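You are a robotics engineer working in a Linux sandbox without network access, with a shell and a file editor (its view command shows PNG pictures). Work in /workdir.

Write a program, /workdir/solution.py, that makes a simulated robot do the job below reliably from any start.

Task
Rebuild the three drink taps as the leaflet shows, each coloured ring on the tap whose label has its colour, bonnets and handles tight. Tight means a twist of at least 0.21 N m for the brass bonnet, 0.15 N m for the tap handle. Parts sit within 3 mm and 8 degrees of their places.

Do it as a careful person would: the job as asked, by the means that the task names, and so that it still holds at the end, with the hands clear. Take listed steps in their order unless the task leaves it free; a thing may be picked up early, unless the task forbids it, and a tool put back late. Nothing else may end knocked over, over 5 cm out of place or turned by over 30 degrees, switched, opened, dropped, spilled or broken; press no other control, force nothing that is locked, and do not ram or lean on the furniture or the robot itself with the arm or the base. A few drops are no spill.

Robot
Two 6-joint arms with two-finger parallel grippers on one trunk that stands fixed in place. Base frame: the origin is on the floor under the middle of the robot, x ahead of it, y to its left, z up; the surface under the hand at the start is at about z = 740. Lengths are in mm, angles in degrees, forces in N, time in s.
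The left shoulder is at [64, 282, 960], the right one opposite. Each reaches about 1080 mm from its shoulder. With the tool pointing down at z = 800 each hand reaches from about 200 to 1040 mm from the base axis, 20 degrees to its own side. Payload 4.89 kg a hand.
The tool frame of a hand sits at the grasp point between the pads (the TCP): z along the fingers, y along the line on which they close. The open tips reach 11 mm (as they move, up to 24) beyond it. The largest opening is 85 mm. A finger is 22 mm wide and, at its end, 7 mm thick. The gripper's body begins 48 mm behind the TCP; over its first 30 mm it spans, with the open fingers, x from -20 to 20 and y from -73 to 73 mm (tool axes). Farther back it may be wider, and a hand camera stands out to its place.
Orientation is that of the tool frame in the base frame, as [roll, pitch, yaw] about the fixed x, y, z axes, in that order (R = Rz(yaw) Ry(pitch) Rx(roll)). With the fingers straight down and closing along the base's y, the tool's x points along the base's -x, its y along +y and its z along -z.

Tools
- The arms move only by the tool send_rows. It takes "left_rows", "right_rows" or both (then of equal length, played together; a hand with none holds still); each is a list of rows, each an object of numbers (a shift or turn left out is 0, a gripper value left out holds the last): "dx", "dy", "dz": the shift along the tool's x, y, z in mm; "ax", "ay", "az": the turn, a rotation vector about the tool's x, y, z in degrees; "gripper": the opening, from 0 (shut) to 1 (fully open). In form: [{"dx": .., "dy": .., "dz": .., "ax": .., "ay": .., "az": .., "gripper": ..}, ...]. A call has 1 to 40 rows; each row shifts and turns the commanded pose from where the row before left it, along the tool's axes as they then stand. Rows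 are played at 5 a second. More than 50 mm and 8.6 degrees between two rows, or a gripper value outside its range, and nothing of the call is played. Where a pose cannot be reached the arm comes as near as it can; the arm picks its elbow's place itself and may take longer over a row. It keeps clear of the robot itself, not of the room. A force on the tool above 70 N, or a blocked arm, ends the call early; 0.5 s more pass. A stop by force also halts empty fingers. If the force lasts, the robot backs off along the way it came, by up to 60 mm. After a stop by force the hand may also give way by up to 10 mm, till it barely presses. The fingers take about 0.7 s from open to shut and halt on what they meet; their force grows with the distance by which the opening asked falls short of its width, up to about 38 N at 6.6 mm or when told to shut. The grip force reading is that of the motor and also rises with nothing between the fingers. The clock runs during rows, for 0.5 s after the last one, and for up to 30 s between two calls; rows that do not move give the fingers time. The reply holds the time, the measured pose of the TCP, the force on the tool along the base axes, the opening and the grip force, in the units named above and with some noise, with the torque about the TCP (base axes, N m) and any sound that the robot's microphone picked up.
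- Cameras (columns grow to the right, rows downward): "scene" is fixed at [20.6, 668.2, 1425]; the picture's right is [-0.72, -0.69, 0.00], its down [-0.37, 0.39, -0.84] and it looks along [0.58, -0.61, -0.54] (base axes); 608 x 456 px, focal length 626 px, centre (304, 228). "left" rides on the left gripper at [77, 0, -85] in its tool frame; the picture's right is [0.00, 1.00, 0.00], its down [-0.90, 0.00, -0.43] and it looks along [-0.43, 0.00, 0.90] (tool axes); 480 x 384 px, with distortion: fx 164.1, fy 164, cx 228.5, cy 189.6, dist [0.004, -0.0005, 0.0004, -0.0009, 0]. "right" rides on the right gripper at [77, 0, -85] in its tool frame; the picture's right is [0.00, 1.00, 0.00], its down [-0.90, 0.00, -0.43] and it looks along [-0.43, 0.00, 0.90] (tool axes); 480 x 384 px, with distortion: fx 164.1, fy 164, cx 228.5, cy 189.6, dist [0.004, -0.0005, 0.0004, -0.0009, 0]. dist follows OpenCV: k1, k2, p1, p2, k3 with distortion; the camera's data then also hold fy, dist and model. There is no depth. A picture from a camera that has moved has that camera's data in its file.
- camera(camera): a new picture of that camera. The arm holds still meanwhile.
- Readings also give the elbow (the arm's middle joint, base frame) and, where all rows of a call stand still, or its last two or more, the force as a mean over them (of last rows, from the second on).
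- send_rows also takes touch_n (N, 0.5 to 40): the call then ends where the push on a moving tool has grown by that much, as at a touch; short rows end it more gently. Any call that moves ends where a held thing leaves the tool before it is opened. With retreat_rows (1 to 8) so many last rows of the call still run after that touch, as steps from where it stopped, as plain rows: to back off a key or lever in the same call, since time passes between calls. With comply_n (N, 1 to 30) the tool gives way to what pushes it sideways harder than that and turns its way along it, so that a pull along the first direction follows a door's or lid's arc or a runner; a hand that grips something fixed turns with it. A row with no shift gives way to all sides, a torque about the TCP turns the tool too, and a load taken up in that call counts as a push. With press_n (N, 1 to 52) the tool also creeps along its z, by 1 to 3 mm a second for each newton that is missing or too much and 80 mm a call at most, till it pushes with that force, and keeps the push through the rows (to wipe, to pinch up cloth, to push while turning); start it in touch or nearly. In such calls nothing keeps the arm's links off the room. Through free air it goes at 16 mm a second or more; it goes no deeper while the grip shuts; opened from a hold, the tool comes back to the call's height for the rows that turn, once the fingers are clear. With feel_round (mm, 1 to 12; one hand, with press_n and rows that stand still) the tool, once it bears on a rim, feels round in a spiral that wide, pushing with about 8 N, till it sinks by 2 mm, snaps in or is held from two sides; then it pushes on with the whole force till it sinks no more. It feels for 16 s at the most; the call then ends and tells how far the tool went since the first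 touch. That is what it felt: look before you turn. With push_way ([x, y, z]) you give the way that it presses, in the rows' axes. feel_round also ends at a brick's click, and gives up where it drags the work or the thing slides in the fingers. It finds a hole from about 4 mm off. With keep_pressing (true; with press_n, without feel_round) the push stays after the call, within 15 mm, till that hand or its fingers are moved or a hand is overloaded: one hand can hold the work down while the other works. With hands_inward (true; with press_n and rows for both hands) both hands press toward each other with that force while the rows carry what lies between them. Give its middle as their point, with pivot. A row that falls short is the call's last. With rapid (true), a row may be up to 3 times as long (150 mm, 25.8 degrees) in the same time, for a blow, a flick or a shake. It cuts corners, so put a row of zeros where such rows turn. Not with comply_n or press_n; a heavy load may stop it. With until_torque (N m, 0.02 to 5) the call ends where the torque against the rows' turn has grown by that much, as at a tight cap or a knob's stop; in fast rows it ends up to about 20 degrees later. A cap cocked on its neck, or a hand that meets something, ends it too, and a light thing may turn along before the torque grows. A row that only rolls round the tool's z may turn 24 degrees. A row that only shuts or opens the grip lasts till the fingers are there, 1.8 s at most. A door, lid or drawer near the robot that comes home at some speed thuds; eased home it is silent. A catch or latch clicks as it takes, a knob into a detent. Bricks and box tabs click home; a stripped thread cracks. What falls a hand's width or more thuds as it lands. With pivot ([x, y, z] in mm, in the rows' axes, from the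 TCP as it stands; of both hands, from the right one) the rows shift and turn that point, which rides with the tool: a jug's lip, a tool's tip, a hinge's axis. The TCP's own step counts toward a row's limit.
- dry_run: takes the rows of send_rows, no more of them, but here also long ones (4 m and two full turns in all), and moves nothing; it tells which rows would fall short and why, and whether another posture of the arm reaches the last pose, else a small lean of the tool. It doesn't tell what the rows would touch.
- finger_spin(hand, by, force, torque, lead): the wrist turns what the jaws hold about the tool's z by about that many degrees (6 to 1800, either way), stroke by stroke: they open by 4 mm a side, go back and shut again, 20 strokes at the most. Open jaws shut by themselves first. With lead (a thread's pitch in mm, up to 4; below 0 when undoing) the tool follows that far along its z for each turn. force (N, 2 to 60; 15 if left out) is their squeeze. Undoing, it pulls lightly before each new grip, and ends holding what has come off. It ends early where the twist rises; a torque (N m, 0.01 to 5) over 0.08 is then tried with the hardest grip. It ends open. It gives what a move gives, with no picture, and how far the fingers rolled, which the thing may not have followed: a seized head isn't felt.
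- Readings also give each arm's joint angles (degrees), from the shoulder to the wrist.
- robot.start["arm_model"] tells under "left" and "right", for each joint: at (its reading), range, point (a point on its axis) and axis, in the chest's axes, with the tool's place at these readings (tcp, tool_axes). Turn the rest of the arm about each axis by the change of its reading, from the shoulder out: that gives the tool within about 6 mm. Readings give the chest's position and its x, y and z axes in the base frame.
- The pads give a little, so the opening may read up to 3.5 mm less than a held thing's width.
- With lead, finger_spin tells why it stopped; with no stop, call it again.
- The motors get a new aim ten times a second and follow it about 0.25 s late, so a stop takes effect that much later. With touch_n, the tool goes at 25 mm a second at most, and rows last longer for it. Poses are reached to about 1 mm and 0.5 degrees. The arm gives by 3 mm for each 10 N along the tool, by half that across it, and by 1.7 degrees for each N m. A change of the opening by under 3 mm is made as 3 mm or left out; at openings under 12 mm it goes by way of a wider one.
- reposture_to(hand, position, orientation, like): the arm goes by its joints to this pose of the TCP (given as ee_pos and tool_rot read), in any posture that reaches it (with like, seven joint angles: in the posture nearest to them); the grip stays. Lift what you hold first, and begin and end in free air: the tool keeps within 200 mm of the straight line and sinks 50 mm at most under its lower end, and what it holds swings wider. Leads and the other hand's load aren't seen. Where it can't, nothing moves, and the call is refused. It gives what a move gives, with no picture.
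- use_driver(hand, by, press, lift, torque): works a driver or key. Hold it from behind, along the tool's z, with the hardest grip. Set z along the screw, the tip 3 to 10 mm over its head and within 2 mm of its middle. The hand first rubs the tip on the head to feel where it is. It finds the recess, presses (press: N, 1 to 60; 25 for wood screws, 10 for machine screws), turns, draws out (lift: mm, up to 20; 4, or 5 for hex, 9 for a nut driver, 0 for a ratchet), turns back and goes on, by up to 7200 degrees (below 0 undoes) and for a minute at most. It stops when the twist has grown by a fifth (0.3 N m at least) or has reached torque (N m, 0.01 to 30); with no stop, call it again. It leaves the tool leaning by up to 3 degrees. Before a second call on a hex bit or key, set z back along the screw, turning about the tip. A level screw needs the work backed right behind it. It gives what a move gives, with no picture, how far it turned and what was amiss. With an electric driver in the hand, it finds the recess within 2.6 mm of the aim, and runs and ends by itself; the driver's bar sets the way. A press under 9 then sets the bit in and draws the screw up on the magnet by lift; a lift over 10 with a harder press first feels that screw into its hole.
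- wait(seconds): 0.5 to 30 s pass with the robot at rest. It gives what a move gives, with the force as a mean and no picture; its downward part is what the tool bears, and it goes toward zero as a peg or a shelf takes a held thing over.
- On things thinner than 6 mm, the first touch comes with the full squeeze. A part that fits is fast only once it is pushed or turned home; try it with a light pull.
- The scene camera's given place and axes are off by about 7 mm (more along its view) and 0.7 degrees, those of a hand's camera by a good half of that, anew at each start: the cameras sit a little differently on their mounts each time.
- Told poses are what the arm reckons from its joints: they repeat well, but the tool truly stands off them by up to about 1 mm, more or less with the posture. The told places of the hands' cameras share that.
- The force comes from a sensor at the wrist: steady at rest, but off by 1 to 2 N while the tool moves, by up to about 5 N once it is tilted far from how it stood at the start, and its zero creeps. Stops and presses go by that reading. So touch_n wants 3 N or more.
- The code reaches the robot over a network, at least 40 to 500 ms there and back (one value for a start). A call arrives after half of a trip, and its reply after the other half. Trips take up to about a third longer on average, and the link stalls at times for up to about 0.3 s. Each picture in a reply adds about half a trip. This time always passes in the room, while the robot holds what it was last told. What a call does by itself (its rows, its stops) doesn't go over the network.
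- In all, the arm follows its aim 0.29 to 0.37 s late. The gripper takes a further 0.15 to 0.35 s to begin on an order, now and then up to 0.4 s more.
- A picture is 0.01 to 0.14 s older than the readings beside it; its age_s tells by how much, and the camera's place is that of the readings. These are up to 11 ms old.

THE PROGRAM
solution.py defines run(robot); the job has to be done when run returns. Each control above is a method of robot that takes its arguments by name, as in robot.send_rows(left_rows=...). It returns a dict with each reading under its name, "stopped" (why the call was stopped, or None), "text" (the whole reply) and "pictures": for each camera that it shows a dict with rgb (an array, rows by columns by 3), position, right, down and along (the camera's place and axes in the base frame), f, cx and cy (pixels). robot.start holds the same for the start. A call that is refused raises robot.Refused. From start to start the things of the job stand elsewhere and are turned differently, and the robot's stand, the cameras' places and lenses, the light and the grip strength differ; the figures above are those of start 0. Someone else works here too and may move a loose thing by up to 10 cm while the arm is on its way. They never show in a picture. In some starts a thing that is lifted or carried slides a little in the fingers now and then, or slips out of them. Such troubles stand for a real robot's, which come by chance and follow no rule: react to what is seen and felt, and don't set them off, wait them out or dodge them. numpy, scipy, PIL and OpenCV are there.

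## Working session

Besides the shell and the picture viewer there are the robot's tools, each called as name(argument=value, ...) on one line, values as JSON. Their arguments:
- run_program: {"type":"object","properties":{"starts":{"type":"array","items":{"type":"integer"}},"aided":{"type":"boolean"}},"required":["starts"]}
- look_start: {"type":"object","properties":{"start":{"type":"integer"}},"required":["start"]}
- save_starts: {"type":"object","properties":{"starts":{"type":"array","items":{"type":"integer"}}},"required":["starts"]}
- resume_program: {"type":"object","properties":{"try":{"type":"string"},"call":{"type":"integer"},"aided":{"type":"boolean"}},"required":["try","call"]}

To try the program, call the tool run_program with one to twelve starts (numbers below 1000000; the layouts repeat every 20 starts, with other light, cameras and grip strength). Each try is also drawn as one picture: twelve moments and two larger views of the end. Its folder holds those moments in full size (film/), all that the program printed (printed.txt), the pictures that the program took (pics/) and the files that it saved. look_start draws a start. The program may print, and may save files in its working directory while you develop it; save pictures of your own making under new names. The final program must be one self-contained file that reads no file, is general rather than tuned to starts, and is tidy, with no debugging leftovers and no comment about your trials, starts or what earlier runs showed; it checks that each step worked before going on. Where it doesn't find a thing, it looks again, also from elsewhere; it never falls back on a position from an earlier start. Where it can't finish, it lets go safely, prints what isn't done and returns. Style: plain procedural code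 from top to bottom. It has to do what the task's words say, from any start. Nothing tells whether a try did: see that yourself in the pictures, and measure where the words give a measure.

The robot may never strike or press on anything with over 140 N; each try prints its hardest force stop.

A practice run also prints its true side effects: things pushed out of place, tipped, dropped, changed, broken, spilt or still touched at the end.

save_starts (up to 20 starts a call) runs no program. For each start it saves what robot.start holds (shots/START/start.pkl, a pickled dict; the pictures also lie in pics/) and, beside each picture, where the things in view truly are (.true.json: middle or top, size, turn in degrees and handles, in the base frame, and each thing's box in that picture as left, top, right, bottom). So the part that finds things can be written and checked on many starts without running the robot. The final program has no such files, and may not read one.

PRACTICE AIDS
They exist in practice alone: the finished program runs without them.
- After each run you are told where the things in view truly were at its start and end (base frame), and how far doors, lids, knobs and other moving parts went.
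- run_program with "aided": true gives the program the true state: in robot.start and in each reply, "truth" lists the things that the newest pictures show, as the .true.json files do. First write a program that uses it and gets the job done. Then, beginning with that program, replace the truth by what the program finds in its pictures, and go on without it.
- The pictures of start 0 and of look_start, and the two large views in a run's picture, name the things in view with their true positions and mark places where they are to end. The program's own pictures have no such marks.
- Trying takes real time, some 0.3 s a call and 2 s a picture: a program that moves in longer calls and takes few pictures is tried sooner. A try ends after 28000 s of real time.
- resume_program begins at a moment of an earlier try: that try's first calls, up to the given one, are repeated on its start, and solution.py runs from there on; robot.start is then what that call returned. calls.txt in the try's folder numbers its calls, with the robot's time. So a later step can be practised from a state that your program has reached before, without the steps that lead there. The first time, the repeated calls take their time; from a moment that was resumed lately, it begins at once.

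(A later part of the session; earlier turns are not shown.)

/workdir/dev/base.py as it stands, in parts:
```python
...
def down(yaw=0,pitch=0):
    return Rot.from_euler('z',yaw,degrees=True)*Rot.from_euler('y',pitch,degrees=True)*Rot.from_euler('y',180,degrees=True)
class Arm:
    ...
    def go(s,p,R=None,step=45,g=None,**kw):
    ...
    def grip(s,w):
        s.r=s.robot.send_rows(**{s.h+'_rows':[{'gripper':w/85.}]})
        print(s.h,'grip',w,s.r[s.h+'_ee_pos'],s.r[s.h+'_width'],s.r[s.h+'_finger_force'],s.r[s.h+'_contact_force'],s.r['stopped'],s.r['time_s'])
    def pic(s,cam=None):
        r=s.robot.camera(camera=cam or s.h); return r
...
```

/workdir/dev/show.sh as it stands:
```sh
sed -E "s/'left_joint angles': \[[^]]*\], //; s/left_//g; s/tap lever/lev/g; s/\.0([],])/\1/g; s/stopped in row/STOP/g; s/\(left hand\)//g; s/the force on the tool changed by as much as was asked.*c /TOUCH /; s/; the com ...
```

resume_program(try="runs/011_start0", call=329, aided=true)

```text
start 0: the program ran to its end; ended at 531 s after 74 calls; force stops 0; side effects: none; picture: runs/012_start0/film.png
truly, at the start (base frame, mm): tap head middle [653.0, 103.0, 796.0], turned -86.0 degrees; tap lever middle [584.0, 330.0, 777.0], turned -81.0 degrees; nylon bush middle [580.0, -323.0, 744.0], turned -110.0 degrees; blue ring middle [441.0, 145.0, 747.0], turned 56.0 degrees; tap lever middle [643.0, 340.0, 777.0], turned -81.0 degrees; nylon bush middle [714.0, -236.0, 744.0], turned 24.0 degrees; red ring middle [688.0, -85.0, 747.0], turned -43.0 degrees; tap lever middle [703.0, 349.0, 777.0], turned -81.0 degrees; nylon bush middle [530.0, 78.0, 744.0], turned -54.0 degrees; yellow ring middle [598.0, -109.0, 747.0], turned 36.0 degrees; brass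 bonnet middle [529.0, -66.0, 750.0], turned -173.0 degrees; tap handle middle [575.0, 389.0, 810.0], turned 99.0 degrees; brass bonnet middle [720.0, -292.0, 750.0], turned 48.0 degrees; tap handle middle [634.0, 399.0, 810.0], turned 99.0 degrees; brass bonnet middle [542.0, -137.0, 750.0], turned -3.0 degrees; tap handle middle [693.0, 409.0, 810.0], turned 99.0 degrees
truly, at the end (base frame, mm): tap head middle [653.0, 102.0, 796.0], turned -86.0 degrees; nylon bush middle [580.0, -323.0, 744.0], turned -110.0 degrees; blue ring middle [627.0, 190.0, 872.0], turned 56.0 degrees; tap lever middle [633.0, 102.0, 869.0], turned -176.0 degrees; nylon bush middle [714.0, -236.0, 744.0], turned 24.0 degrees; red ring middle [688.0, -85.0, 747.0], turned -43.0 degrees; tap lever middle [639.0, 10.0, 861.0], turned -86.0 degrees; yellow ring middle [598.0, -109.0, 747.0], turned 36.0 degrees; brass bonnet middle [627.0, 191.0, 854.0], turned -175.0 degrees; tap handle middle [627.0, 190.0, 925.0], turned 50.0 degrees; brass bonnet middle [720.0, -292.0, 750.0], turned 48.0 degrees; tap handle middle [634.0, 399.0, 810.0], turned 99.0 degrees; brass bonnet middle [542.0, -137.0, 750.0], turned -3.0 degrees; tap handle middle [693.0, 409.0, 810.0], turned 99.0 degrees; drying rack middle [639.0, 369.0, 758.0], turned -81.0 degrees; tap leaflet middle [880.0, 11.0, 873.0], turned -89.0 degrees
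 -0.33, 0.07] 28.1 None []
82.2 [-0.05, 0.2, -0.11] [0.71, -0.31, -0.38] 28.1 None []
85.3 [0.13, 0.24, -0.11] [1.04, -0.2, -0.14] 28.1 None []
88.2 [0.05, 0.05, -0.06] [0.62, -0.46, 0.0] 28.1 None []
T c [('p head', [653.0, 102.0, 796.0], -86.0, 0), ('e ring', [627.0, 190.0, 872.0], 55.0, 0), ('bonnet', [627.0, 191.0, 854.0], -175.0, 0), ('handle', [627.0, 190.0, 925.0], -10.0, 0)]
91.1 [-0.05, 0.07, -0.06] [0.57, -0.04, -0.17] 28.1 None []
94.2 [0.02, 0.08, -0.07] [0.77, -0.28, -0.27] 28.1 None []
97.3 [-0.08, 0.25, -0.06] [0.62, -0.25, -0.32] 28.1 None []
100.4 [0.16, 0.19, -0.06] [0.75, 0.01, -0.08] 28.1 None []
103.5 [-0.02, 0.13, -0.05] [1.1, -0.16, -0.15] 28.1 None []
T c [('p head', [653.0, 102.0, 796.0], -86.0, 0), ('e ring', [627.0, 190.0, 872.0], 55.0, 0), ('bonnet', [627.0, 191.0, 854.0], -175.0, 0), ('handle', [627.0, 190.0, 925.0], 5.0, 0)]
106.6 [-0.12, 0.22, -0.05] [0.31, -0.27, -0.28] 28.1 None []
109.2 [-0.07, 0.23, -0.05] [0.56, -0.28, -0.15] 28.1 None []
112.3 [0.03, 0.08, -0.04] [1.01, -0.31, -0.17] 28.1 None []
115.4 [0.02, 0.05, -0.03] [0.7, 0.07, -0.18] 28.1 None []
118.4 [-0.11, 0.26, -0.04] [0.2, -0.54, 0.0] 28.1 None []
T c [('p head', [653.0, 102.0, 796.0], -86.0, 0), ('e ring', [627.0, 190.0, 872.0], 55.0, 0), ('bonnet', [627.0, 191.0, 854.0], -175.0, 0), ('handle', [627.0, 190.0, 925.0], 20.0, 0)]
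121.6 [-0.02, 0.04, -0.02] [0.52, 0.22, -0.28] 28.1 None []
124.3 [0.01, 0.04, -0.02] [0.23, -0.03, -0.2] 28.1 None []
127.6 [-0.14, 0.15, -0.02] [-0.21, -0.3, -0.24] 28.1 None []
130.4 [0.02, 0.07, -0.04] [0.63, 0.18, -0.26] 28.1 None []
133.5 [-0.11, 0.18, -0.04] [0.07, -0.31, -0.23] 28.1 None []
T c [('p head', [653.0, 102.0, 796.0], -86.0, 0), ('e ring', [627.0, 190.0, 872.0], 56.0, 0), ('bonnet', [627.0, 191.0, 854.0], -175.0, 0), ('handle', [627.0, 190.0, 925.0], 35.0, 0)]
136.6 [0.03, 0.06, -0.01] [0.42, -0.06, -0.44] 28.1 None []
139.4 [0.02, 0.07, -0.04] [0.29, -0.04, -0.2] 28.1 None []
142.6 [0.0, 0.06, -0.03] [0.42, 0.17, -0.28] 28.1 None []
145.3 [0.0, 0.03, -0.01] [0.52, 0.03, -0.15] 28.1 None []
148.4 [-0.1, 0.14, -0.01] [-0.77, -1.09, -0.15] 28.1 None []
T c [('p head', [653.0, 102.0, 796.0], -86.0, 0), ('e ring', [627.0, 190.0, 872.0], 56.0, 0), ('bonnet', [627.0, 191.0, 854.0], -175.0, 0), ('handle', [627.0, 190.0, 925.0], 50.0, 0)]
T open [('p head', [653.0, 102.0, 796.0], -86.0, 0), ('e ring', [627.0, 190.0, 872.0], 56.0, 0), ('bonnet', [627.0, 191.0, 854.0], -175.0, 0), ('handle', [627.0, 190.0, 925.0], 50.0, 0)]
```

```bash
cd /workdir; sed -E "s/\('p head', //; s/\.0([],])/\1/g" runs/012_start0/printed.txt | cut -c1-250
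```

```text
86.6 [0.02, 0.04, 0.48] [1.51, 4.73, 0.12] 28.1 None []
83.4 [0.04, 0.05, 0.48] [1.76, 4.19, 0.21] 28.1 None []
80.8 [0.02, 0, 0.54] [1.9, 3.02, 0.15] 28.1 None []
77.4 [-0.02, 0.1, 0.55] [2.59, 1.64, -0.09] 28.1 None []
74.5 [-0.01, 0.01, 0.5] [2.43, 1.44, 0.06] 28.3 None []
T c [[653, 102, 796], -86, 0), ('e ring', [627, 190, 872], 56, 0), ('bonnet', [627, 191, 854], -174, 0), ('handle', [627, 190, 925], -57, 0)]
71.7 [0.03, 0.02, 0.6] [2.28, 1, -0.3] 28.3 None []
68.7 [0.06, 0.08, 0.59] [2.82, 1.39, -0.03] 28.3 None []
65.5 [0.03, 0.03, 0.53] [0.57, -0.28, -0.05] 28.3 None []
62.5 [0.03, 0.01, 0.5] [0.18, -0.26, -0.39] 28.3 None []
59.6 [0.04, 0.02, 0.54] [2.11, 0.51, -0.25] 28.3 None []
T c [[653, 102, 796], -86, 0), ('e ring', [627, 190, 872], 55, 0), ('bonnet', [627, 191, 854], -175, 0), ('handle', [627, 190, 925], -61, 0)]
56.7 [0, 0.01, 0.54] [0.29, -0.07, -0.36] 28.1 None []
53.6 [0.01, 0.04, 0.56] [0.22, 0.01, -0.26] 28.1 None []
50.5 [0.05, 0.03, 0.57] [0.17, -0.13, -0.07] 28.3 None []
47.6 [0.01, -0.03, 0.62] [0.1, -0.24, -0.29] 28.3 None []
44.6 [0.01, -0.01, 0.57] [0.26, -0.15, -0.1] 28.3 None []
T c [[653, 102, 796], -86, 0), ('e ring', [627, 190, 872], 55, 0), ('bonnet', [627, 191, 854], -175, 0), ('handle', [627, 190, 925], -63, 0)]
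41.7 [0.03, 0.03, 0.5] [0.26, -0.34, -0.19] 28.3 None []
38.4 [0.06, 0.01, 0.54] [0.24, -0.29, -0.07] 28.3 None []
35.5 [0, 0.04, 0.53] [0.02, -0.29, -0.13] 28.1 None []
32.7 [0.01, 0.03, 0.6] [1.6, 1.17, -0.06] 28.1 None []
29.5 [0.05, 0.01, 0.55] [0.12, 0.07, -0.11] 28.3 None []
T c [[653, 102, 796], -86, 0), ('e ring', [627, 190, 872], 55, 0), ('bonnet', [627, 191, 854], -175, 0), ('handle', [627, 190, 925], -65, 0)]
30.5 [0.01, 0.02, -0.48] [0.14, 0.18, -0.13] 28.3 None []
33.5 [0.02, 0.05, -0.48] [0.23, 0.32, -0.32] 28.1 None []
36.7 [0.01, 0.02, -0.51] [0.33, 0.08, -0.05] 28.1 None []
39.6 [0.07, -0.03, -0.43] [0.11, -0.11, -0.22] 28.1 None []
42.6 [0.13, 0.19, -0.49] [0.44, 0.15, -0.07] 28.1 None []
T c [[653, 102, 796], -86, 0), ('e ring', [627, 190, 872], 55, 0), ('bonnet', [627, 191, 854], -175, 0), ('handle', [627, 190, 925], -55, 0)]
45.8 [0.23, 0.23, -0.37] [1.14, -0.53, -0.04] 28.1 None []
49.0 [0.18, 0.2, -0.38] [0.91, -0.57, 0.11] 28.1 None []
52.2 [0.22, 0.2, -0.33] [1.01, -0.76, -0.21] 28.1 None []
54.9 [0.2, 0.27, -0.32] [1.23, -0.51, -0.03] 28.1 None []
58.1 [0.22, 0.23, -0.26] [1.09, -0.73, -0.3] 28.1 None []
T c [[653, 102, 796], -86, 0), ('e ring', [627, 190, 872], 55, 0), ('bonnet', [627, 191, 854], -175, 0), ('handle', [627, 191, 925], -40, 0)]
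61.1 [0.04, 0.03, -0.24] [0.36, -0.15, -0.13] 28.1 None []
64.2 [0.14, 0.21, -0.24] [0.77, -0.2, -0.08] 28.1 None []
67.2 [0.2, 0.2, -0.23] [0.6, -0.4, -0.02] 28.1 None []
70.0 [0.22, 0.2, -0.18] [1, -0.54, -0.03] 28.1 None []
73.5 [0.03, 0.03, -0.16] [0.44, -0.29, -0.31] 28.1 None []
T c [[653, 102, 796], -86, 0), ('e ring', [627, 190, 872], 55, 0), ('bonnet', [627, 191, 854], -175, 0), ('handle', [627, 190, 925], -25, 0)]
76.1 [0.2, 0.17, -0.16] [0.6, -0.17, 0.08] 28.1 None []
79.2 [0.19, 0.25, -0.13] [0.84, -0.33, 0.07] 28.1 None []
82.2 [-0.05, 0.2, -0.11] [0.71, -0.31, -0.38] 28.1 None []
85.3 [0.13, 0.24, -0.11] [1.04, -0.2, -0.14] 28.1 None []
88.2 [0.05, 0.05, -0.06] [0.62, -0.46, 0] 28.1 None []
T c [[653, 102, 796], -86, 0), ('e ring', [627, 190, 872], 55, 0), ('bonnet', [627, 191, 854], -175, 0), ('handle', [627, 190, 925], -10, 0)]
91.1 [-0.05, 0.07, -0.06] [0.57, -0.04, -0.17] 28.1 None []
94.2 [0.02, 0.08, -0.07] [0.77, -0.28, -0.27] 28.1 None []
97.3 [-0.08, 0.25, -0.06] [0.62, -0.25, -0.32] 28.1 None []
100.4 [0.16, 0.19, -0.06] [0.75, 0.01, -0.08] 28.1 None []
103.5 [-0.02, 0.13, -0.05] [1.1, -0.16, -0.15] 28.1 None []
T c [[653, 102, 796], -86, 0), ('e ring', [627, 190, 872], 55, 0), ('bonnet', [627, 191, 854], -175, 0), ('handle', [627, 190, 925], 5, 0)]
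106.6 [-0.12, 0.22, -0.05] [0.31, -0.27, -0.28] 28.1 None []
109.2 [-0.07, 0.23, -0.05] [0.56, -0.28, -0.15] 28.1 None []
112.3 [0.03, 0.08, -0.04] [1.01, -0.31, -0.17] 28.1 None []
115.4 [0.02, 0.05, -0.03] [0.7, 0.07, -0.18] 28.1 None []
118.4 [-0.11, 0.26, -0.04] [0.2, -0.54, 0] 28.1 None []
T c [[653, 102, 796], -86, 0), ('e ring', [627, 190, 872], 55, 0), ('bonnet', [627, 191, 854], -175, 0), ('handle', [627, 190, 925], 20, 0)]
121.6 [-0.02, 0.04, -0.02] [0.52, 0.22, -0.28] 28.1 None []
124.3 [0.01, 0.04, -0.02] [0.23, -0.03, -0.2] 28.1 None []
127.6 [-0.14, 0.15, -0.02] [-0.21, -0.3, -0.24] 28.1 None []
130.4 [0.02, 0.07, -0.04] [0.63, 0.18, -0.26] 28.1 None []
133.5 [-0.11, 0.18, -0.04] [0.07, -0.31, -0.23] 28.1 None []
T c [[653, 102, 796], -86, 0), ('e ring', [627, 190, 872], 56, 0), ('bonnet', [627, 191, 854], -175, 0), ('handle', [627, 190, 925], 35, 0)]
136.6 [0.03, 0.06, -0.01] [0.42, -0.06, -0.44] 28.1 None []
139.4 [0.02, 0.07, -0.04] [0.29, -0.04, -0.2] 28.1 None []
142.6 [0, 0.06, -0.03] [0.42, 0.17, -0.28] 28.1 None []
145.3 [0, 0.03, -0.01] [0.52, 0.03, -0.15] 28.1 None []
148.4 [-0.1, 0.14, -0.01] [-0.77, -1.09, -0.15] 28.1 None []
T c [[653, 102, 796], -86, 0), ('e ring', [627, 190, 872], 56, 0), ('bonnet', [627, 191, 854], -175, 0), ('handle', [627, 190, 925], 50, 0)]
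T open [[653, 102, 796], -86, 0), ('e ring', [627, 190, 872], 56, 0), ('bonnet', [627, 191, 854], -175, 0), ('handle', [627, 190, 925], 50, 0)]
```

```bash
cd /workdir; sed -n 14,60p dev/e8.py; head -c 6000 <(bash dev/show.sh runs/009_start0/printed.txt 200); python3 -c "
import numpy as np; print(np.load('x0.npy') if 0 else np.load('dev/x0.npy').round(2))"; head -n 3 runs/009_start0/calls.txt; sed -n 205,255p runs/009_start0/calls.txt | tr '\n' ';'
```

```text
        r=L.go([L.p[0],L.p[1],z1],step=2,touch_n=6); tr('down')
    def leave(w):
        L.grip(w); tr('open'); L.go([L.p[0],L.p[1],L.p[2]+50]); tr('up')

    def curve(lim,n=25):
        for k in range(n):
            r=robot.send_rows(left_rows=[{'az':1.5},{},{}]); print(k,r['left_tool_rot'],r['left_moment'],r['left_mean force'],r['left_width'],r['stopped'],[k for k in r if 'sound' in k or 'hear' in k])
            if k%5==4: tr('c')
            if abs(r['left_moment'][2])>lim: break
        L.p,L.R=pose(r,'left'); tr('c')
    def put2(z0,z1):
        L.go([*t,1020],down(4)); L.go([*t,z0+15]); L.go([*t,z0]); tr('hover')
        r=L.go([*t,z1],step=2,touch_n=4); tr('touch')
    curve(0.42)
    leave(50)
    pick((441,145),766,45); put2(923,870); leave(40)
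    L.go([L.p[0],L.p[1],1000]); L.go([575,389,1000],down(99),g=50/85); L.go([575,389,900]); L.go([575,389,848]); L.grip(0); L.go([575,389,900],step=10); L.go([575,389,1020])
    put2(982,940)
    for k in range(6):
        r=call('send_rows',left_rows=[{'az':20}]*(7 if k==0 else 14),press_n=4,until_torque=0.1); tr('man')
        if r['stopped']: break
        r=robot.send_rows(left_rows=[{'gripper':40/85}])
        r=robot.send_rows(left_rows=[{'az':-20}]*14); 
        r=robot.send_rows(left_rows=[{'gripper':0}])
    curve(0.35)
    leave(50)
0 [-179.8, 0.5, 140.9] [0.07, -0.01, 0.02] [-0.21, -0.28, 0] 30.8 None []
1 [-179.8, 0.5, 139.4] [0.02, 0.04, 0.03] [0.06, -0.44, -0.1] 30.8 None []
2 [-179.8, 0.6, 137.9] [-0.02, 0.05, 0.03] [-0.07, -0.39, 0.19] 30.8 None []
3 [-179.8, 0.6, 136.3] [-0.07, 0.02, 0.02] [-0.06, -0.15, 0.34] 30.8 None []
4 [-179.8, 0.6, 134.8] [-0.05, 0.01, 0.04] [-0.15, 0.02, 0.16] 30.8 None []
TRUTH c 6 [(tap head, [653, 102, 796], -86, 0, [740, 852]), (lev, [627, 191, 861], -86, 2, [829, 892]), (brass bonnet, [627, 191, 854], -158, 0, [844, 865])]
5 [-179.7, 0.6, 133.3] [-0.01, 0.01, 0.04] [-0.23, -0.16, 0.01] 30.8 None []
6 [-179.8, 0.6, 131.7] [0.01, 0.01, -0.03] [0.18, 0.1, -0.02] 30.8 None []
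7 [-179.8, 0.6, 130.3] [-0.09, 0.06, 0.05] [-0.14, 0.02, 0.2] 30.8 None []
8 [-179.8, 0.6, 129.2] [-0.14, 0.13, 0.08] [-0.15, 0.11, 0.4] 30.8 None []
9 [-179.8, 0.6, 127.5] [-0.08, 0.09, 0.12] [-0.03, -0.13, 0.04] 30.8 None []
TRUTH c 12 [(tap head, [653, 102, 796], -86, 0, [740, 852]), (lev, [627, 191, 860], -86, 2, [829, 892]), (brass bonnet, [627, 191, 854], -165, 0, [844, 865])]
10 [-179.9, 0.6, 126.1] [0, 0.02, 0.14] [0.1, -0.45, 0.04] 30.4 None []
11 [-179.9, 0.6, 124.4] [0.02, 0.01, 0.07] [-0.03, -0.12, 0.01] 30.4 None []
12 [-179.9, 0.6, 123] [-0.07, 0.06, 0.02] [-0.14, -0.22, 0.01] 30.4 None []
13 [-179.9, 0.6, 121.7] [0.14, -0.14, 0.09] [-0.22, -0.06, 0.15] 30.0 None []
14 [-179.9, 0.5, 120.4] [-0.04, 0, 0.25] [-0.19, 0.02, 0.05] 30.0 None []
TRUTH c 18 [(tap head, [653, 102, 796], -86, 0, [740, 852]), (lev, [627, 192, 860], -86, 2, [829, 892]), (brass bonnet, [627, 191, 854], -167, 0, [844, 865])]
15 [-179.9, 0.5, 118.9] [-0.1, 0.13, 0.33] [-0.07, -0.18, 0.05] 30.0 None []
16 [-179.9, 0.5, 117.3] [-0.05, -0.15, 0.33] [-0.14, -0.34, 0.19] 30.0 None []
17 [-180, 0.5, 115.8] [0.03, 0.14, 0.35] [-0.33, -0.43, 0.28] 30.0 None []
18 [-179.9, 0.5, 114.3] [0.04, 0.21, 0.33] [-0.54, -0.29, 0.24] 30.0 None []
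19 [-179.9, 0.5, 112.9] [0.07, 0.11, 0.36] [-0.43, -0.09, 0.28] 30.0 None []
TRUTH c 24 [(tap head, [653, 102, 796], -86, 0, [740, 852]), (lev, [627, 192, 860], -87, 2, [829, 892]), (brass bonnet, [627, 191, 854], -172, 0, [844, 865])]
20 [-179.9, 0.4, 111.6] [0.05, 0.02, 0.47] [-0.38, -0.25, 0.32] 30.0 None []
TRUTH c 26 [(tap head, [653, 102, 796], -86, 0, [740, 852]), (lev, [627, 191, 860], -87, 2, [829, 892]), (brass bonnet, [627, 191, 854], -172, 0, [844, 865])]
left grip 50 [627.3, 191.3, 867.9] 50.4 0.1 [-0.2, 0, -0.1] None 301.7
TRUTH open 28 [(tap head, [653, 102, 796], -86, 0, [740, 852]), (lev, [627, 192, 860], -87, 2, [829, 892]), (brass bonnet, [627, 191, 854], -172, 0, [844, 865])]
left go [627.3 191.3 917.9] -> [627.3, 191.3, 918.4] [-180, 0.5, 111] [-0.2, 0.1, -0.4] 50.4  302.9
TRUTH up 30 [(tap head, [653, 102, 796], -86, 0, [740, 852]), (lev, [627, 192, 860], -87, 2, [829, 892]), (brass bonnet, [627, 191, 854], -172, 0, [844, 865])]
left go [ 627.3  191.3 1000. ] -> [627.4, 191.3, 1000.1] [-180, 0.5, 111] [-0.1, -0.1, -0.6] 50.4  304.1
left go [ 441  145 1000] -> [440.6, 147.5, 999.8] [179.8, 0.2, 179.3] [0.1, 0, -0.2] 45.1  306.6
left go [441 145 820] -> [441.4, 146.2, 819.4] [-180, 0.2, 179.2] [0, 0, 0.7] 45.1  308.1
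left go [441 145 766] -> [441.7, 145.1, 765.7] [-180, 0.3, 179.2] [-0.1, -0.2, 0.5] 45.1  309.3
left grip 0 [441.8, 145.1, 765.8] 24.0 37.6 [-0.1, -0.1, 0.6] None 310.9
left go [ 441  145 1000] -> [439.7, 145.2, 999.8] [-180, 0.3, 179.2] [0.1, 0, -0.2] 24.0  312.9
left go [ 627.3  192.5 1020. ] -> [627.3, 190.1, 1020.5] [-179.8, 0.3, -176.9] [-0.4, -0.3, -0.4] 24.0  314.7
left go [627.3 192.5 938. ] -> [628.1, 191.4, 937.8] [-179.8, 0.4, -176.9] [0, 0.1, 0.4] 24.0  315.7
left go [627.3 192.5 923. ] -> [627.5, 192.2, 923.5] [-179.8, 0.4, -176.9] [0, -0.1, 0.4] 24.0  316.6
TRUTH hover 44 [(tap head, [653, 102, 796], -86, 0, [740, 852]), (lev, [627, 192, 860], -87, 2, [829, 892]), (brass bonnet, [627, 191, 854], -172, 0, [844, 865])]
left go [627.3 192.5 870. ] -> [627.3, 192.1, 890.4] [-179.9, 0.3, -176.9] [0, -0.5, 1.3] 24.0 STOP 19 : the force on the tool changed by as much as was asked; the  321.1
TRUTH touch 46 [(tap head, [653, 102, 796], -86, 0, [740, 852]), (lev, [627, 191, 860], -87, 1, [829, 892]), (brass bonnet, [627, 191, 854], -172, 0, [844, 865])]
left grip 40 [627.3, 192.1, 890.4] 39.6 0.0 [-0.2, -0.2, 0.3] None 322.5
TRUTH open 48 [(tap head, [653, 102, 796], -86, 0, [740, 852]), (lev, [627, 191, 860], -87, 1, [829, 892]), (brass bonnet, [627, 191, 854], -172, 0, [844, 865])]
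left go [627.3 192.5 940.4] -> [627.4, 192.1, 940.2] [-179.8, 0.3, -176.9] [0.2, -0.2, -0.7] 39.6  323.7
TRUTH up 50 [(tap head, [653, 102, 796], -86, 0, [740, 852]), (lev, [627, 191, 860], -87, 1, [829, 892]), (brass bonnet, [627, 191, 854], -172, 0, [844, 865])]
left go [ 627.3  192.5 1000. ] -> [627.3, 192.2, 999.6] [-179.8, 0.4, -176.9] [0, -0.1, -0.8] 39.6  324.9
left go [ 575  389 1000] -> [578.4, 389, 999.6] [-179.6, -0.1, -81.8] [0, -0.5, 0.1] 49.6  328.0
left go [575 389 900] -> [576.1, 388.6, 900.3] [-179.6, 0, -81.9] [-0.3, -0.3, 0.3] 49.6  329.2
left go [575 389 848] -> [575.5, 389.4, 847.2] [-179.7, 0, -81.9] [0, -0.1, 0] 49.6  330.3
left grip 0 [575.5, 389.5, 847.6] 28.3 37.5 [-0.2, 0.1, 0.6] None 332.4
left go [575 389 900] -> [574.3, 389.7, 900.8] [-179.6, 0, -81.9] [-0.1, -0.4, -0.9] 28.3  334.3
left go [ 575  389 1020] -> [574.2, 389.4, 1020.4] [-179.7, 0, -81.9] [0, -0.1, -1.1] 28.3  335.6
left go [ 627.3  192.5 1020. ] -> [624.2, 190.8, 1020] [180, 0.4, -176.7] [-0.1, 0.4, -0.6] 28.3  338.7
left go [627.3 192.5 997. ] -> [626.9, 192.8, 997.5] [-180, 0.5, -176.6] [-0.1, -0.4, -0.4] 28.3  339.6
left go [627.3 192.5 982. ] -> [626.9, 192.1, 981.4] [-180, 0.4, -176.6] [0.2, -0.2, 0.1] 28.3  340.5
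TRUTH hover 61 [(tap head, [653, 102, 796], -86, 0, [740, 852]), (brass bonnet, [627, 191, 854], -172, 0, [844, 865]), (tap handle, [628, 192, 944], 5, 1, [897, 990])]
left go [627.3 192.5 940. ] -> [627.5, 191.9, 975.8] [-180, 0.4, -176.6] [0.2, -0.3, 0.9] 28.3 STOP 6 : TOUCH 342.[ 1.4000e-01 -3.5000e-01 -8.0000e-02 -4.3100e+00 -2.0200e+00  7.0000e-02
  5.7000e-01 -7.1000e-01 -2.0000e-02  6.5434e+02  1.0316e+02 -8.6230e+01
  3.7040e+01 -7.9600e+01 -5.6000e+01  7.5171e+02  9.0280e+01 -2.0660e+01
  8.5200e+02  9.0210e+01  1.0820e+01  7.0100e+00]
1 3.4 s send_rows
2 4.5 s send_rows
3 5.5 s wait
205 289.8 s send_rows;206 291.1 s send_rows;207 292.4 s send_rows;208 292.4 s camera;209 293.8 s send_rows;210 295.1 s send_rows;211 296.3 s send_rows;212 297.6 s send_rows;213 298.9 s send_rows;214 299.0 s camera;215 300.3 s send_rows;216 300.4 s camera;217 301.7 s send_rows;218 301.7 s camera;219 302.9 s send_rows;220 302.9 s camera;221 304.1 s send_rows;222 306.6 s send_rows;223 308.1 s send_rows;224 308.2 s camera;225 309.3 s send_rows;226 309.4 s camera;227 310.9 s send_rows;228 310.9 s camera;229 312.9 s send_rows;230 312.9 s camera;231 314.7 s send_rows;232 315.7 s send_rows;233 316.6 s send_rows;234 316.7 s camera;235 321.1 s send_rows;236 321.2 s camera;237 322.5 s send_rows;238 322.6 s camera;239 323.7 s send_rows;240 323.8 s camera;241 324.9 s send_rows;242 328.0 s send_rows;243 329.2 s send_rows;244 330.3 s send_rows;245 332.4 s send_rows;246 334.3 s send_rows;247 335.6 s send_rows;248 338.7 s send_rows;249 339.6 s send_rows;250 340.5 s send_rows;251 340.5 s camera;252 342.4 s send_rows;253 342.4 s camera;254 344.5 s send_rows;255 344.6 s camera;
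```

```bash
cd /workdir; cat > dev/e12.py <<'EOF'
def main(robot):
    L=Arm(robot,'left')
    t=np.array([627.3,192.0])
    def tr(tag):
        r=L.pic(); print('T',tag,[(x['name'][-6:],x['centre'],x['yaw'],x['tilt']) for x in r['truth'] if np.hypot(*(np.array(x['centre'][:2])-t))<20])
    def st(a):
        r=robot.send_rows(left_rows=[{'az':a},{},{}]); print(r['left_tool_rot'][2],r['left_moment'],r['left_mean force'],r['left_ee_pos'][2],r['stopped']); return r
    L.go([L.p[0],L.p[1],1000]); L.go([575,389,1000],down(99),g=50/85); L.go([575,389,900]); L.go([575,389,848]); L.grip(0); L.go([575,389,900],step=10); L.go([575,389,1020])
    L.go([*t,1020],down(4)); L.go([*t,997]); L.go([*t,982]); L.go([*t,940],step=2,touch_n=4); tr('touch')
    r=robot.send_rows(left_rows=[{}]*5,press_n=6,feel_round=3); print(r['stopped'],r['left_ee_pos']); tr('felt')
    for k in range(7):
        r=robot.send_rows(left_rows=[{'az':20}]*(7 if k==0 else 14),press_n=3,until_torque=0.1); print(r['stopped'],r['left_ee_pos'],r['left_tool_rot'],r['left_moment'],r['time_s']); tr('man')
        if r['stopped']: break
        r=robot.send_rows(left_rows=[{'gripper':40/85}]+[{'az':-20}]*14)
        r=robot.send_rows(left_rows=[{'gripper':0}])
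    for k in range(30):
        r=st(3)
        if k%2==1: tr('c')
        if r['left_moment'][2]>.48: break
    tr('c')
    for k in range(10):
        r=st(-2); tr('b')
    robot.send_rows(left_rows=[{'gripper':50/85}]); tr('open')
EOF
cat dev/base.py dev/e12.py > solution.py
```

```text
(no output)
```

resume_program(try="runs/009_start0", call=220, aided=true)

```text
start 0: the program ran to its end; ended at 404 s after 69 calls; force stops 0; side effects: none; picture: runs/013_start0/film.png
truly, at the start (base frame, mm): tap head middle [653.0, 103.0, 796.0], turned -86.0 degrees; tap lever middle [584.0, 330.0, 777.0], turned -81.0 degrees; nylon bush middle [580.0, -323.0, 744.0], turned -110.0 degrees; blue ring middle [441.0, 145.0, 747.0], turned 56.0 degrees; tap lever middle [643.0, 340.0, 777.0], turned -81.0 degrees; nylon bush middle [714.0, -236.0, 744.0], turned 24.0 degrees; red ring middle [688.0, -85.0, 747.0], turned -43.0 degrees; tap lever middle [703.0, 349.0, 777.0], turned -81.0 degrees; nylon bush middle [530.0, 78.0, 744.0], turned -54.0 degrees; yellow ring middle [598.0, -109.0, 747.0], turned 36.0 degrees; brass bonnet middle [529.0, -66.0, 750.0], turned -173.0 degrees; tap handle middle [575.0, 389.0, 810.0], turned 99.0 degrees; brass bonnet middle [720.0, -292.0, 750.0], turned 48.0 degrees; tap handle middle [634.0, 399.0, 810.0], turned 99.0 degrees; brass bonnet middle [542.0, -137.0, 750.0], turned -3.0 degrees; tap handle middle [693.0, 409.0, 810.0], turned 99.0 degrees
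truly, at the end (base frame, mm): tap head middle [653.0, 102.0, 796.0], turned -86.0 degrees; tap lever middle [627.0, 191.0, 860.0], turned -82.0 degrees; nylon bush middle [580.0, -323.0, 744.0], turned -110.0 degrees; blue ring middle [441.0, 145.0, 747.0], turned 56.0 degrees; tap lever middle [633.0, 102.0, 869.0], turned -176.0 degrees; nylon bush middle [714.0, -236.0, 744.0], turned 24.0 degrees; red ring middle [688.0, -85.0, 747.0], turned -43.0 degrees; tap lever middle [639.0, 10.0, 861.0], turned -86.0 degrees; yellow ring middle [598.0, -109.0, 747.0], turned 36.0 degrees; brass bonnet middle [627.0, 191.0, 854.0], turned -172.0 degrees; tap handle middle [625.0, 192.0, 924.0], turned 8.0 degrees; brass bonnet middle [720.0, -292.0, 750.0], turned 48.0 degrees; tap handle middle [634.0, 399.0, 810.0], turned 99.0 degrees; brass bonnet middle [542.0, -137.0, 750.0], turned -3.0 degrees; tap handle middle [693.0, 409.0, 810.0], turned 99.0 degrees; drying rack middle [639.0, 369.0, 758.0], turned -81.0 degrees
.09, 0.04, 0.27] [0.35, -1.04, -0.11] 956.5 None
T c [(' lever', [627.0, 191.0, 860.0], -98.0, 1), ('bonnet', [627.0, 191.0, 854.0], -172.0, 0), ('handle', [625.0, 193.0, 924.0], -8.0, 1)]
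128.6 [0.05, -0.02, 0.56] [1.52, -2.83, 0.21] 956.5 None
T c [(' lever', [626.0, 191.0, 860.0], -101.0, 2), ('bonnet', [627.0, 191.0, 854.0], -172.0, 0), ('handle', [625.0, 193.0, 924.0], -11.0, 2)]
130.2 [-0.04, -0.04, 0.33] [0.72, -1.75, -0.24] 956.5 None
T b [(' lever', [627.0, 191.0, 860.0], -99.0, 1), ('bonnet', [627.0, 191.0, 854.0], -172.0, 0), ('handle', [625.0, 192.0, 924.0], -9.0, 1)]
131.9 [0.08, 0.02, 0.18] [1.0, -1.51, -0.05] 956.5 None
T b [(' lever', [627.0, 191.0, 860.0], -98.0, 2), ('bonnet', [627.0, 191.0, 854.0], -172.0, 0), ('handle', [625.0, 193.0, 924.0], -7.0, 2)]
133.6 [0.07, 0.03, 0.13] [-0.06, -0.85, -0.03] 956.5 None
T b [(' lever', [627.0, 191.0, 860.0], -96.0, 2), ('bonnet', [627.0, 191.0, 854.0], -172.0, 0), ('handle', [625.0, 193.0, 924.0], -6.0, 2)]
135.6 [0.02, 0.04, 0.04] [0.07, -0.47, -0.09] 956.5 None
T b [(' lever', [627.0, 191.0, 860.0], -94.0, 2), ('bonnet', [627.0, 191.0, 854.0], -172.0, 0), ('handle', [625.0, 193.0, 924.0], -4.0, 2)]
137.6 [0.06, 0.04, 0.0] [0.06, -0.48, -0.28] 956.5 None
T b [(' lever', [626.0, 191.0, 860.0], -92.0, 2), ('bonnet', [627.0, 191.0, 854.0], -172.0, 0), ('handle', [625.0, 193.0, 924.0], -2.0, 2)]
139.7 [0.03, 0.05, -0.02] [0.18, -0.38, -0.02] 956.5 None
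T b [(' lever', [626.0, 191.0, 860.0], -90.0, 2), ('bonnet', [627.0, 191.0, 854.0], -172.0, 0), ('handle', [625.0, 193.0, 924.0], 0.0, 2)]
141.5 [0.05, 0.05, -0.01] [0.33, -0.29, -0.12] 956.5 None
T b [(' lever', [626.0, 191.0, 860.0], -88.0, 2), ('bonnet', [627.0, 191.0, 854.0], -172.0, 0), ('handle', [625.0, 192.0, 924.0], 2.0, 2)]
143.7 [0.01, 0.04, -0.03] [0.09, -0.32, 0.03] 956.5 None
T b [(' lever', [626.0, 191.0, 860.0], -86.0, 2), ('bonnet', [627.0, 191.0, 854.0], -172.0, 0), ('handle', [625.0, 192.0, 924.0], 4.0, 2)]
145.4 [0.02, 0.02, -0.01] [0.05, -0.29, 0.13] 956.5 None
T b [(' lever', [626.0, 191.0, 860.0], -84.0, 2), ('bonnet', [627.0, 191.0, 854.0], -172.0, 0), ('handle', [625.0, 192.0, 924.0], 6.0, 2)]
147.5 [0.02, 0.01, -0.01] [-0.04, -0.37, -0.05] 956.5 None
T b [(' lever', [626.0, 191.0, 860.0], -82.0, 2), ('bonnet', [627.0, 191.0, 854.0], -172.0, 0), ('handle', [625.0, 192.0, 924.0], 8.0, 2)]
T open [(' lever', [627.0, 191.0, 860.0], -82.0, 2), ('bonnet', [627.0, 191.0, 854.0], -172.0, 0), ('handle', [625.0, 192.0, 924.0], 8.0, 2)]
```

```bash
cd /workdir; sed -E "s/\('p head', //; s/\.0([],)])/\1/g" runs/013_start0/printed.txt | tail -n +12 | cut -c1-250
```

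```text
T touch [(' lever', [627, 191, 860], -87, 1), ('bonnet', [627, 191, 854], -172, 0), ('handle', [629, 192, 938], 4, 1)]
stopped in row 5 (left hand): it sank and bears again, or is held from two sides; the commanded pose is now the measured one [624.7, 193.5, 967]
T felt [(' lever', [627, 192, 860], -86, 1), ('bonnet', [627, 191, 854], -172, 0), ('handle', [626, 192, 929], 4, 1)]
None [625.1, 193.1, 966.2] [179.4, 0.7, 43.6] [0.02, 0.04, 0.03] 333.1
T man [(' lever', [627, 191, 860], -89, 1), ('bonnet', [627, 191, 854], -172, 0), ('handle', [625, 192, 929], -136, 2)]
None [626, 192.5, 964.2] [178.8, 0.5, 43.6] [-0.04, -0.24, 0.01] 342.3
T man [(' lever', [627, 191, 860], -92, 1), ('bonnet', [627, 191, 854], -172, 0), ('handle', [626, 192, 928], -57, 1)]
None [625.6, 192.9, 961.9] [178.7, 0.8, 43.5] [-0.1, -0.28, 0.03] 352.1
T man [(' lever', [627, 191, 860], -93, 1), ('bonnet', [627, 191, 854], -172, 0), ('handle', [626, 192, 927], 23, 1)]
None [625.4, 192.9, 960.1] [178.9, 0.4, 43.9] [-0.1, -0.2, 0.02] 361.5
T man [(' lever', [627, 191, 860], -93, 1), ('bonnet', [627, 191, 854], -172, 0), ('handle', [626, 192, 926], 104, 1)]
None [625.2, 192.5, 958.1] [178.8, 0.7, 43.5] [-0.13, -0.27, 0.02] 371.4
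T man [(' lever', [626, 191, 860], -93, 1), ('bonnet', [627, 191, 854], -172, 0), ('handle', [626, 192, 925], -176, 1)]
stopped in row 11 (left hand): the torque grew by the amount asked; the commanded pose is now the measured one [625.1, 193.2, 956.6] [180, 0.7, 148.2] [-0.04, 0, -0.04] 379.6
T man [(' lever', [626, 191, 860], -81, 2), ('bonnet', [627, 191, 854], -172, 0), ('handle', [625, 193, 924], 9, 2)]
145.5 [0.03, -0.03, 0] [0.23, -0.36, -0.1] 956.6 None
142.8 [0.1, -0.03, 0.02] [0.07, -0.42, -0.08] 956.6 None
T c [(' lever', [626, 191, 860], -87, 2), ('bonnet', [627, 191, 854], -172, 0), ('handle', [625, 193, 924], 3, 2)]
139.6 [0.05, 0, 0.01] [0.09, -0.01, -0.17] 956.6 None
136.6 [0.01, 0, 0.06] [0.16, -0.31, -0.04] 956.6 None
T c [(' lever', [626, 191, 860], -93, 2), ('bonnet', [627, 191, 854], -172, 0), ('handle', [625, 193, 924], -3, 2)]
134.0 [0.02, 0.06, 0.13] [0.45, -0.43, -0.21] 956.6 None
131.2 [0.09, 0.04, 0.27] [0.35, -1.04, -0.11] 956.5 None
T c [(' lever', [627, 191, 860], -98, 1), ('bonnet', [627, 191, 854], -172, 0), ('handle', [625, 193, 924], -8, 1)]
128.6 [0.05, -0.02, 0.56] [1.52, -2.83, 0.21] 956.5 None
T c [(' lever', [626, 191, 860], -101, 2), ('bonnet', [627, 191, 854], -172, 0), ('handle', [625, 193, 924], -11, 2)]
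130.2 [-0.04, -0.04, 0.33] [0.72, -1.75, -0.24] 956.5 None
T b [(' lever', [627, 191, 860], -99, 1), ('bonnet', [627, 191, 854], -172, 0), ('handle', [625, 192, 924], -9, 1)]
131.9 [0.08, 0.02, 0.18] [1, -1.51, -0.05] 956.5 None
T b [(' lever', [627, 191, 860], -98, 2), ('bonnet', [627, 191, 854], -172, 0), ('handle', [625, 193, 924], -7, 2)]
133.6 [0.07, 0.03, 0.13] [-0.06, -0.85, -0.03] 956.5 None
T b [(' lever', [627, 191, 860], -96, 2), ('bonnet', [627, 191, 854], -172, 0), ('handle', [625, 193, 924], -6, 2)]
135.6 [0.02, 0.04, 0.04] [0.07, -0.47, -0.09] 956.5 None
T b [(' lever', [627, 191, 860], -94, 2), ('bonnet', [627, 191, 854], -172, 0), ('handle', [625, 193, 924], -4, 2)]
137.6 [0.06, 0.04, 0] [0.06, -0.48, -0.28] 956.5 None
T b [(' lever', [626, 191, 860], -92, 2), ('bonnet', [627, 191, 854], -172, 0), ('handle', [625, 193, 924], -2, 2)]
139.7 [0.03, 0.05, -0.02] [0.18, -0.38, -0.02] 956.5 None
T b [(' lever', [626, 191, 860], -90, 2), ('bonnet', [627, 191, 854], -172, 0), ('handle', [625, 193, 924], 0, 2)]
141.5 [0.05, 0.05, -0.01] [0.33, -0.29, -0.12] 956.5 None
T b [(' lever', [626, 191, 860], -88, 2), ('bonnet', [627, 191, 854], -172, 0), ('handle', [625, 192, 924], 2, 2)]
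143.7 [0.01, 0.04, -0.03] [0.09, -0.32, 0.03] 956.5 None
T b [(' lever', [626, 191, 860], -86, 2), ('bonnet', [627, 191, 854], -172, 0), ('handle', [625, 192, 924], 4, 2)]
145.4 [0.02, 0.02, -0.01] [0.05, -0.29, 0.13] 956.5 None
T b [(' lever', [626, 191, 860], -84, 2), ('bonnet', [627, 191, 854], -172, 0), ('handle', [625, 192, 924], 6, 2)]
147.5 [0.02, 0.01, -0.01] [-0.04, -0.37, -0.05] 956.5 None
T b [(' lever', [626, 191, 860], -82, 2), ('bonnet', [627, 191, 854], -172, 0), ('handle', [625, 192, 924], 8, 2)]
T open [(' lever', [627, 191, 860], -82, 2), ('bonnet', [627, 191, 854], -172, 0), ('handle', [625, 192, 924], 8, 2)]
```

```bash
cd /workdir; sed -n 218,262p runs/013_start0/calls.txt | tr '\n' ';'; python3 - <<'EOF'
import pickle
for f in ['runs/010_start0','runs/013_start0']:
    L=pickle.load(open(f+'/log.pkl','rb'))
    print(f)
    for i,(n,kw,r) in enumerate(L[:34]):
        if n=='send_rows' or n=='start': print(i,n,{k:v for k,v in kw.items() if 'rows' not in k},len(kw.get('left_rows',[])),r['left_ee_pos'],r['left_tool_rot'],r['left_contact_force'],r['time_s'])
EOF
```

```text
218 301.7 s camera;219 302.9 s send_rows;220 302.9 s camera;221 304.1 s send_rows;222 309.1 s send_rows;223 310.4 s send_rows;224 311.5 s send_rows;225 313.6 s send_rows;226 315.5 s send_rows;227 316.8 s send_rows;228 319.9 s send_rows;229 320.8 s send_rows;230 321.6 s send_rows;231 323.3 s send_rows;232 323.4 s camera;233 330.9 s send_rows;234 330.9 s camera;235 333.1 s send_rows;236 333.1 s camera;237 337.4 s send_rows;238 338.9 s send_rows;239 342.3 s send_rows;240 342.4 s camera;241 346.9 s send_rows;242 348.2 s send_rows;243 352.1 s send_rows;244 352.2 s camera;245 356.3 s send_rows;246 357.6 s send_rows;247 361.5 s send_rows;248 361.5 s camera;249 365.6 s send_rows;250 367.1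 s send_rows;251 371.4 s send_rows;252 371.5 s camera;253 375.6 s send_rows;254 376.9 s send_rows;255 379.6 s send_rows;256 379.6 s camera;257 380.9 s send_rows;258 382.2 s send_rows;259 382.3 s camera;260 383.6 s send_rows;261 384.9 s send_rows;262 385.0 s camera;runs/010_start0
0 start {} 0 [627.4, 192.1, 975.8] [-180.0, 0.4, -176.6] [0.3, -0.3, 0.4] 342.4
1 send_rows {'press_n': 6, 'feel_round': 3} 5 [627.9, 189.7, 966.8] [179.8, 0.3, -176.6] [-0.2, -0.2, 0.7] 348.9
3 send_rows {'press_n': 4, 'until_torque': 0.1} 7 [626.8, 190.9, 966.4] [-179.2, -0.3, 43.3] [-3.6, 1.7, 4.8] 351.5
5 send_rows {} 15 [627.6, 189.7, 964.9] [-179.6, 0.0, -36.7] [-0.2, -0.3, -0.1] 356.1
7 send_rows {} 1 [627.6, 189.9, 965.0] [-179.5, 0.0, -36.8] [-0.1, -0.3, 0.1] 357.5
8 send_rows {'press_n': 4, 'until_torque': 0.1} 14 [627.6, 190.8, 964.0] [-179.6, -0.4, 43.5] [-2.2, 1.4, 4.7] 361.4
10 send_rows {} 15 [627.8, 189.6, 962.3] [-179.5, -0.2, -36.5] [-0.2, -0.6, -0.1] 366.0
12 send_rows {} 1 [627.7, 189.6, 962.5] [-179.4, -0.2, -36.5] [0.1, -0.2, 0.2] 367.4
13 send_rows {'press_n': 4, 'until_torque': 0.1} 14 [627.9, 190.4, 961.5] [-179.4, -0.3, 43.1] [-1.7, 2.3, 2.5] 371.3
15 send_rows {} 15 [628.1, 189.9, 960.2] [-179.6, -0.1, -36.4] [0.2, -0.3, -0.4] 375.7
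17 send_rows {} 1 [628.1, 189.9, 960.5] [-179.6, -0.1, -36.5] [0.1, -0.3, 0.1] 377.5
18 send_rows {'press_n': 4, 'until_torque': 0.1} 14 [627.4, 190.2, 959.4] [-179.4, -0.2, 43.5] [-2.3, 0.8, 3.4] 381.4
20 send_rows {} 15 [628.2, 190.0, 958.0] [-179.6, 0.0, -36.3] [0.1, -0.3, 0.1] 386.2
22 send_rows {} 1 [628.2, 190.1, 958.2] [-179.5, 0.0, -36.4] [-0.1, -0.2, 0.3] 387.6
23 send_rows {'press_n': 4, 'until_torque': 0.1} 14 [627.5, 190.1, 957.1] [-179.4, -0.4, 43.3] [-1.7, 1.7, 2.5] 392.3
25 send_rows {} 15 [627.8, 189.6, 956.0] [-179.5, -0.1, -36.6] [0.4, -0.5, 0.3] 397.3
27 send_rows {} 1 [627.8, 189.8, 956.0] [-179.5, -0.2, -36.6] [0.2, -0.2, 0.5] 398.9
28 send_rows {'press_n': 4, 'until_torque': 0.1} 14 [626.9, 191.1, 955.8] [179.6, 0.1, 172.2] [-1.8, 0.4, 0.2] 401.3
30 send_rows {} 3 [626.8, 191.4, 955.8] [179.7, 0.1, 171.1] [-0.5, 0.2, 0.0] 402.7
31 send_rows {} 3 [627.0, 191.3, 955.8] [179.7, 0.0, 169.6] [-2.0, 1.7, -0.1] 403.9
32 send_rows {} 3 [627.0, 191.3, 955.8] [179.7, 0.0, 168.1] [-2.4, 1.9, 0.0] 405.2
33 send_rows {} 3 [627.1, 191.4, 955.8] [179.7, -0.1, 166.7] [-2.4, 2.4, 0.4] 406.5
runs/013_start0
0 start {} 0 [627.3, 191.3, 918.6] [-180.0, 0.5, 111.0] [-0.2, -0.1, -0.3] 302.9
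1 send_rows {} 2 [627.5, 191.3, 999.6] [-180.0, 0.5, 111.0] [-0.2, -0.2, -0.4] 304.1
2 send_rows {} 22 [576.1, 389.0, 1000.2] [-179.6, 0.0, -81.3] [0.0, -0.7, 0.0] 309.1
3 send_rows {} 3 [575.5, 389.0, 899.9] [-179.7, 0.1, -80.9] [0.0, 0.0, 0.5] 310.4
4 send_rows {} 2 [575.0, 389.0, 847.3] [-179.8, 0.0, -80.9] [-0.1, 0.0, 0.3] 311.5
5 send_rows {} 1 [575.1, 389.0, 847.5] [-179.7, 0.0, -80.9] [0.0, 0.3, 0.6] 313.6
6 send_rows {} 6 [574.9, 389.0, 899.9] [-179.7, 0.0, -80.9] [0.0, -0.3, -1.1] 315.5
7 send_rows {} 3 [574.9, 388.8, 1019.9] [-179.8, 0.0, -80.9] [0.0, -0.2, -0.7] 316.8
8 send_rows {} 12 [626.4, 190.7, 1019.2] [-180.0, 0.3, -176.2] [0.0, 0.1, -0.5] 319.9
9 send_rows {} 1 [627.4, 192.6, 997.3] [-180.0, 0.3, -176.2] [0.1, -0.4, -0.3] 320.8
10 send_rows {} 1 [627.1, 192.4, 982.3] [-180.0, 0.3, -176.2] [0.2, -0.2, -0.2] 321.6
11 send_rows {'touch_n': 4} 21 [627.7, 192.7, 975.7] [-180.0, 0.3, -176.2] [0.1, -0.3, 1.0] 323.3
13 send_rows {'press_n': 6, 'feel_round': 3} 5 [624.7, 193.5, 967.0] [-178.9, -0.1, -176.2] [-0.3, -0.3, 1.2] 330.9
15 send_rows {'press_n': 3, 'until_torque': 0.1} 7 [625.1, 193.1, 966.2] [179.4, 0.7, 43.6] [0.0, 0.2, 3.4] 333.1
17 send_rows {} 15 [624.9, 193.6, 964.9] [178.9, -0.7, -36.1] [-0.1, -0.2, 0.1] 337.4
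18 send_rows {} 1 [625.0, 193.7, 965.0] [179.0, -0.7, -36.0] [0.0, 0.0, 0.3] 338.9
19 send_rows {'press_n': 3, 'until_torque': 0.1} 14 [626.0, 192.5, 964.2] [178.8, 0.5, 43.6] [2.2, -0.2, 3.4] 342.3
21 send_rows {} 15 [625.4, 193.3, 962.6] [179.1, -0.8, -36.2] [-0.1, -0.6, 0.0] 346.9
22 send_rows {} 1 [625.2, 193.4, 962.8] [179.0, -0.8, -36.1] [0.0, -0.4, 0.2] 348.2
23 send_rows {'press_n': 3, 'until_torque': 0.1} 14 [625.6, 192.9, 961.9] [178.7, 0.8, 43.5] [2.2, -1.2, 1.8] 352.1
25 send_rows {} 15 [625.1, 193.3, 960.8] [179.1, -0.6, -36.1] [0.2, -0.5, -0.2] 356.3
26 send_rows {} 1 [625.3, 193.4, 961.0] [179.0, -0.6, -36.2] [-0.2, -0.4, 0.6] 357.6
27 send_rows {'press_n': 3, 'until_torque': 0.1} 14 [625.4, 192.9, 960.1] [178.9, 0.4, 43.9] [2.6, -1.4, 2.2] 361.5
29 send_rows {} 15 [625.3, 193.1, 958.9] [179.1, -0.7, -35.8] [0.1, -0.3, -0.2] 365.6
30 send_rows {} 1 [625.4, 193.1, 959.1] [179.1, -0.7, -36.3] [0.0, -0.6, 0.5] 367.1
31 send_rows {'press_n': 3, 'until_torque': 0.1} 14 [625.2, 192.5, 958.1] [178.8, 0.7, 43.5] [2.8, -0.9, 1.6] 371.4
33 send_rows {} 15 [624.9, 193.6, 957.0] [179.2, -0.5, -35.9] [-0.2, -0.6, -0.3] 375.6
```

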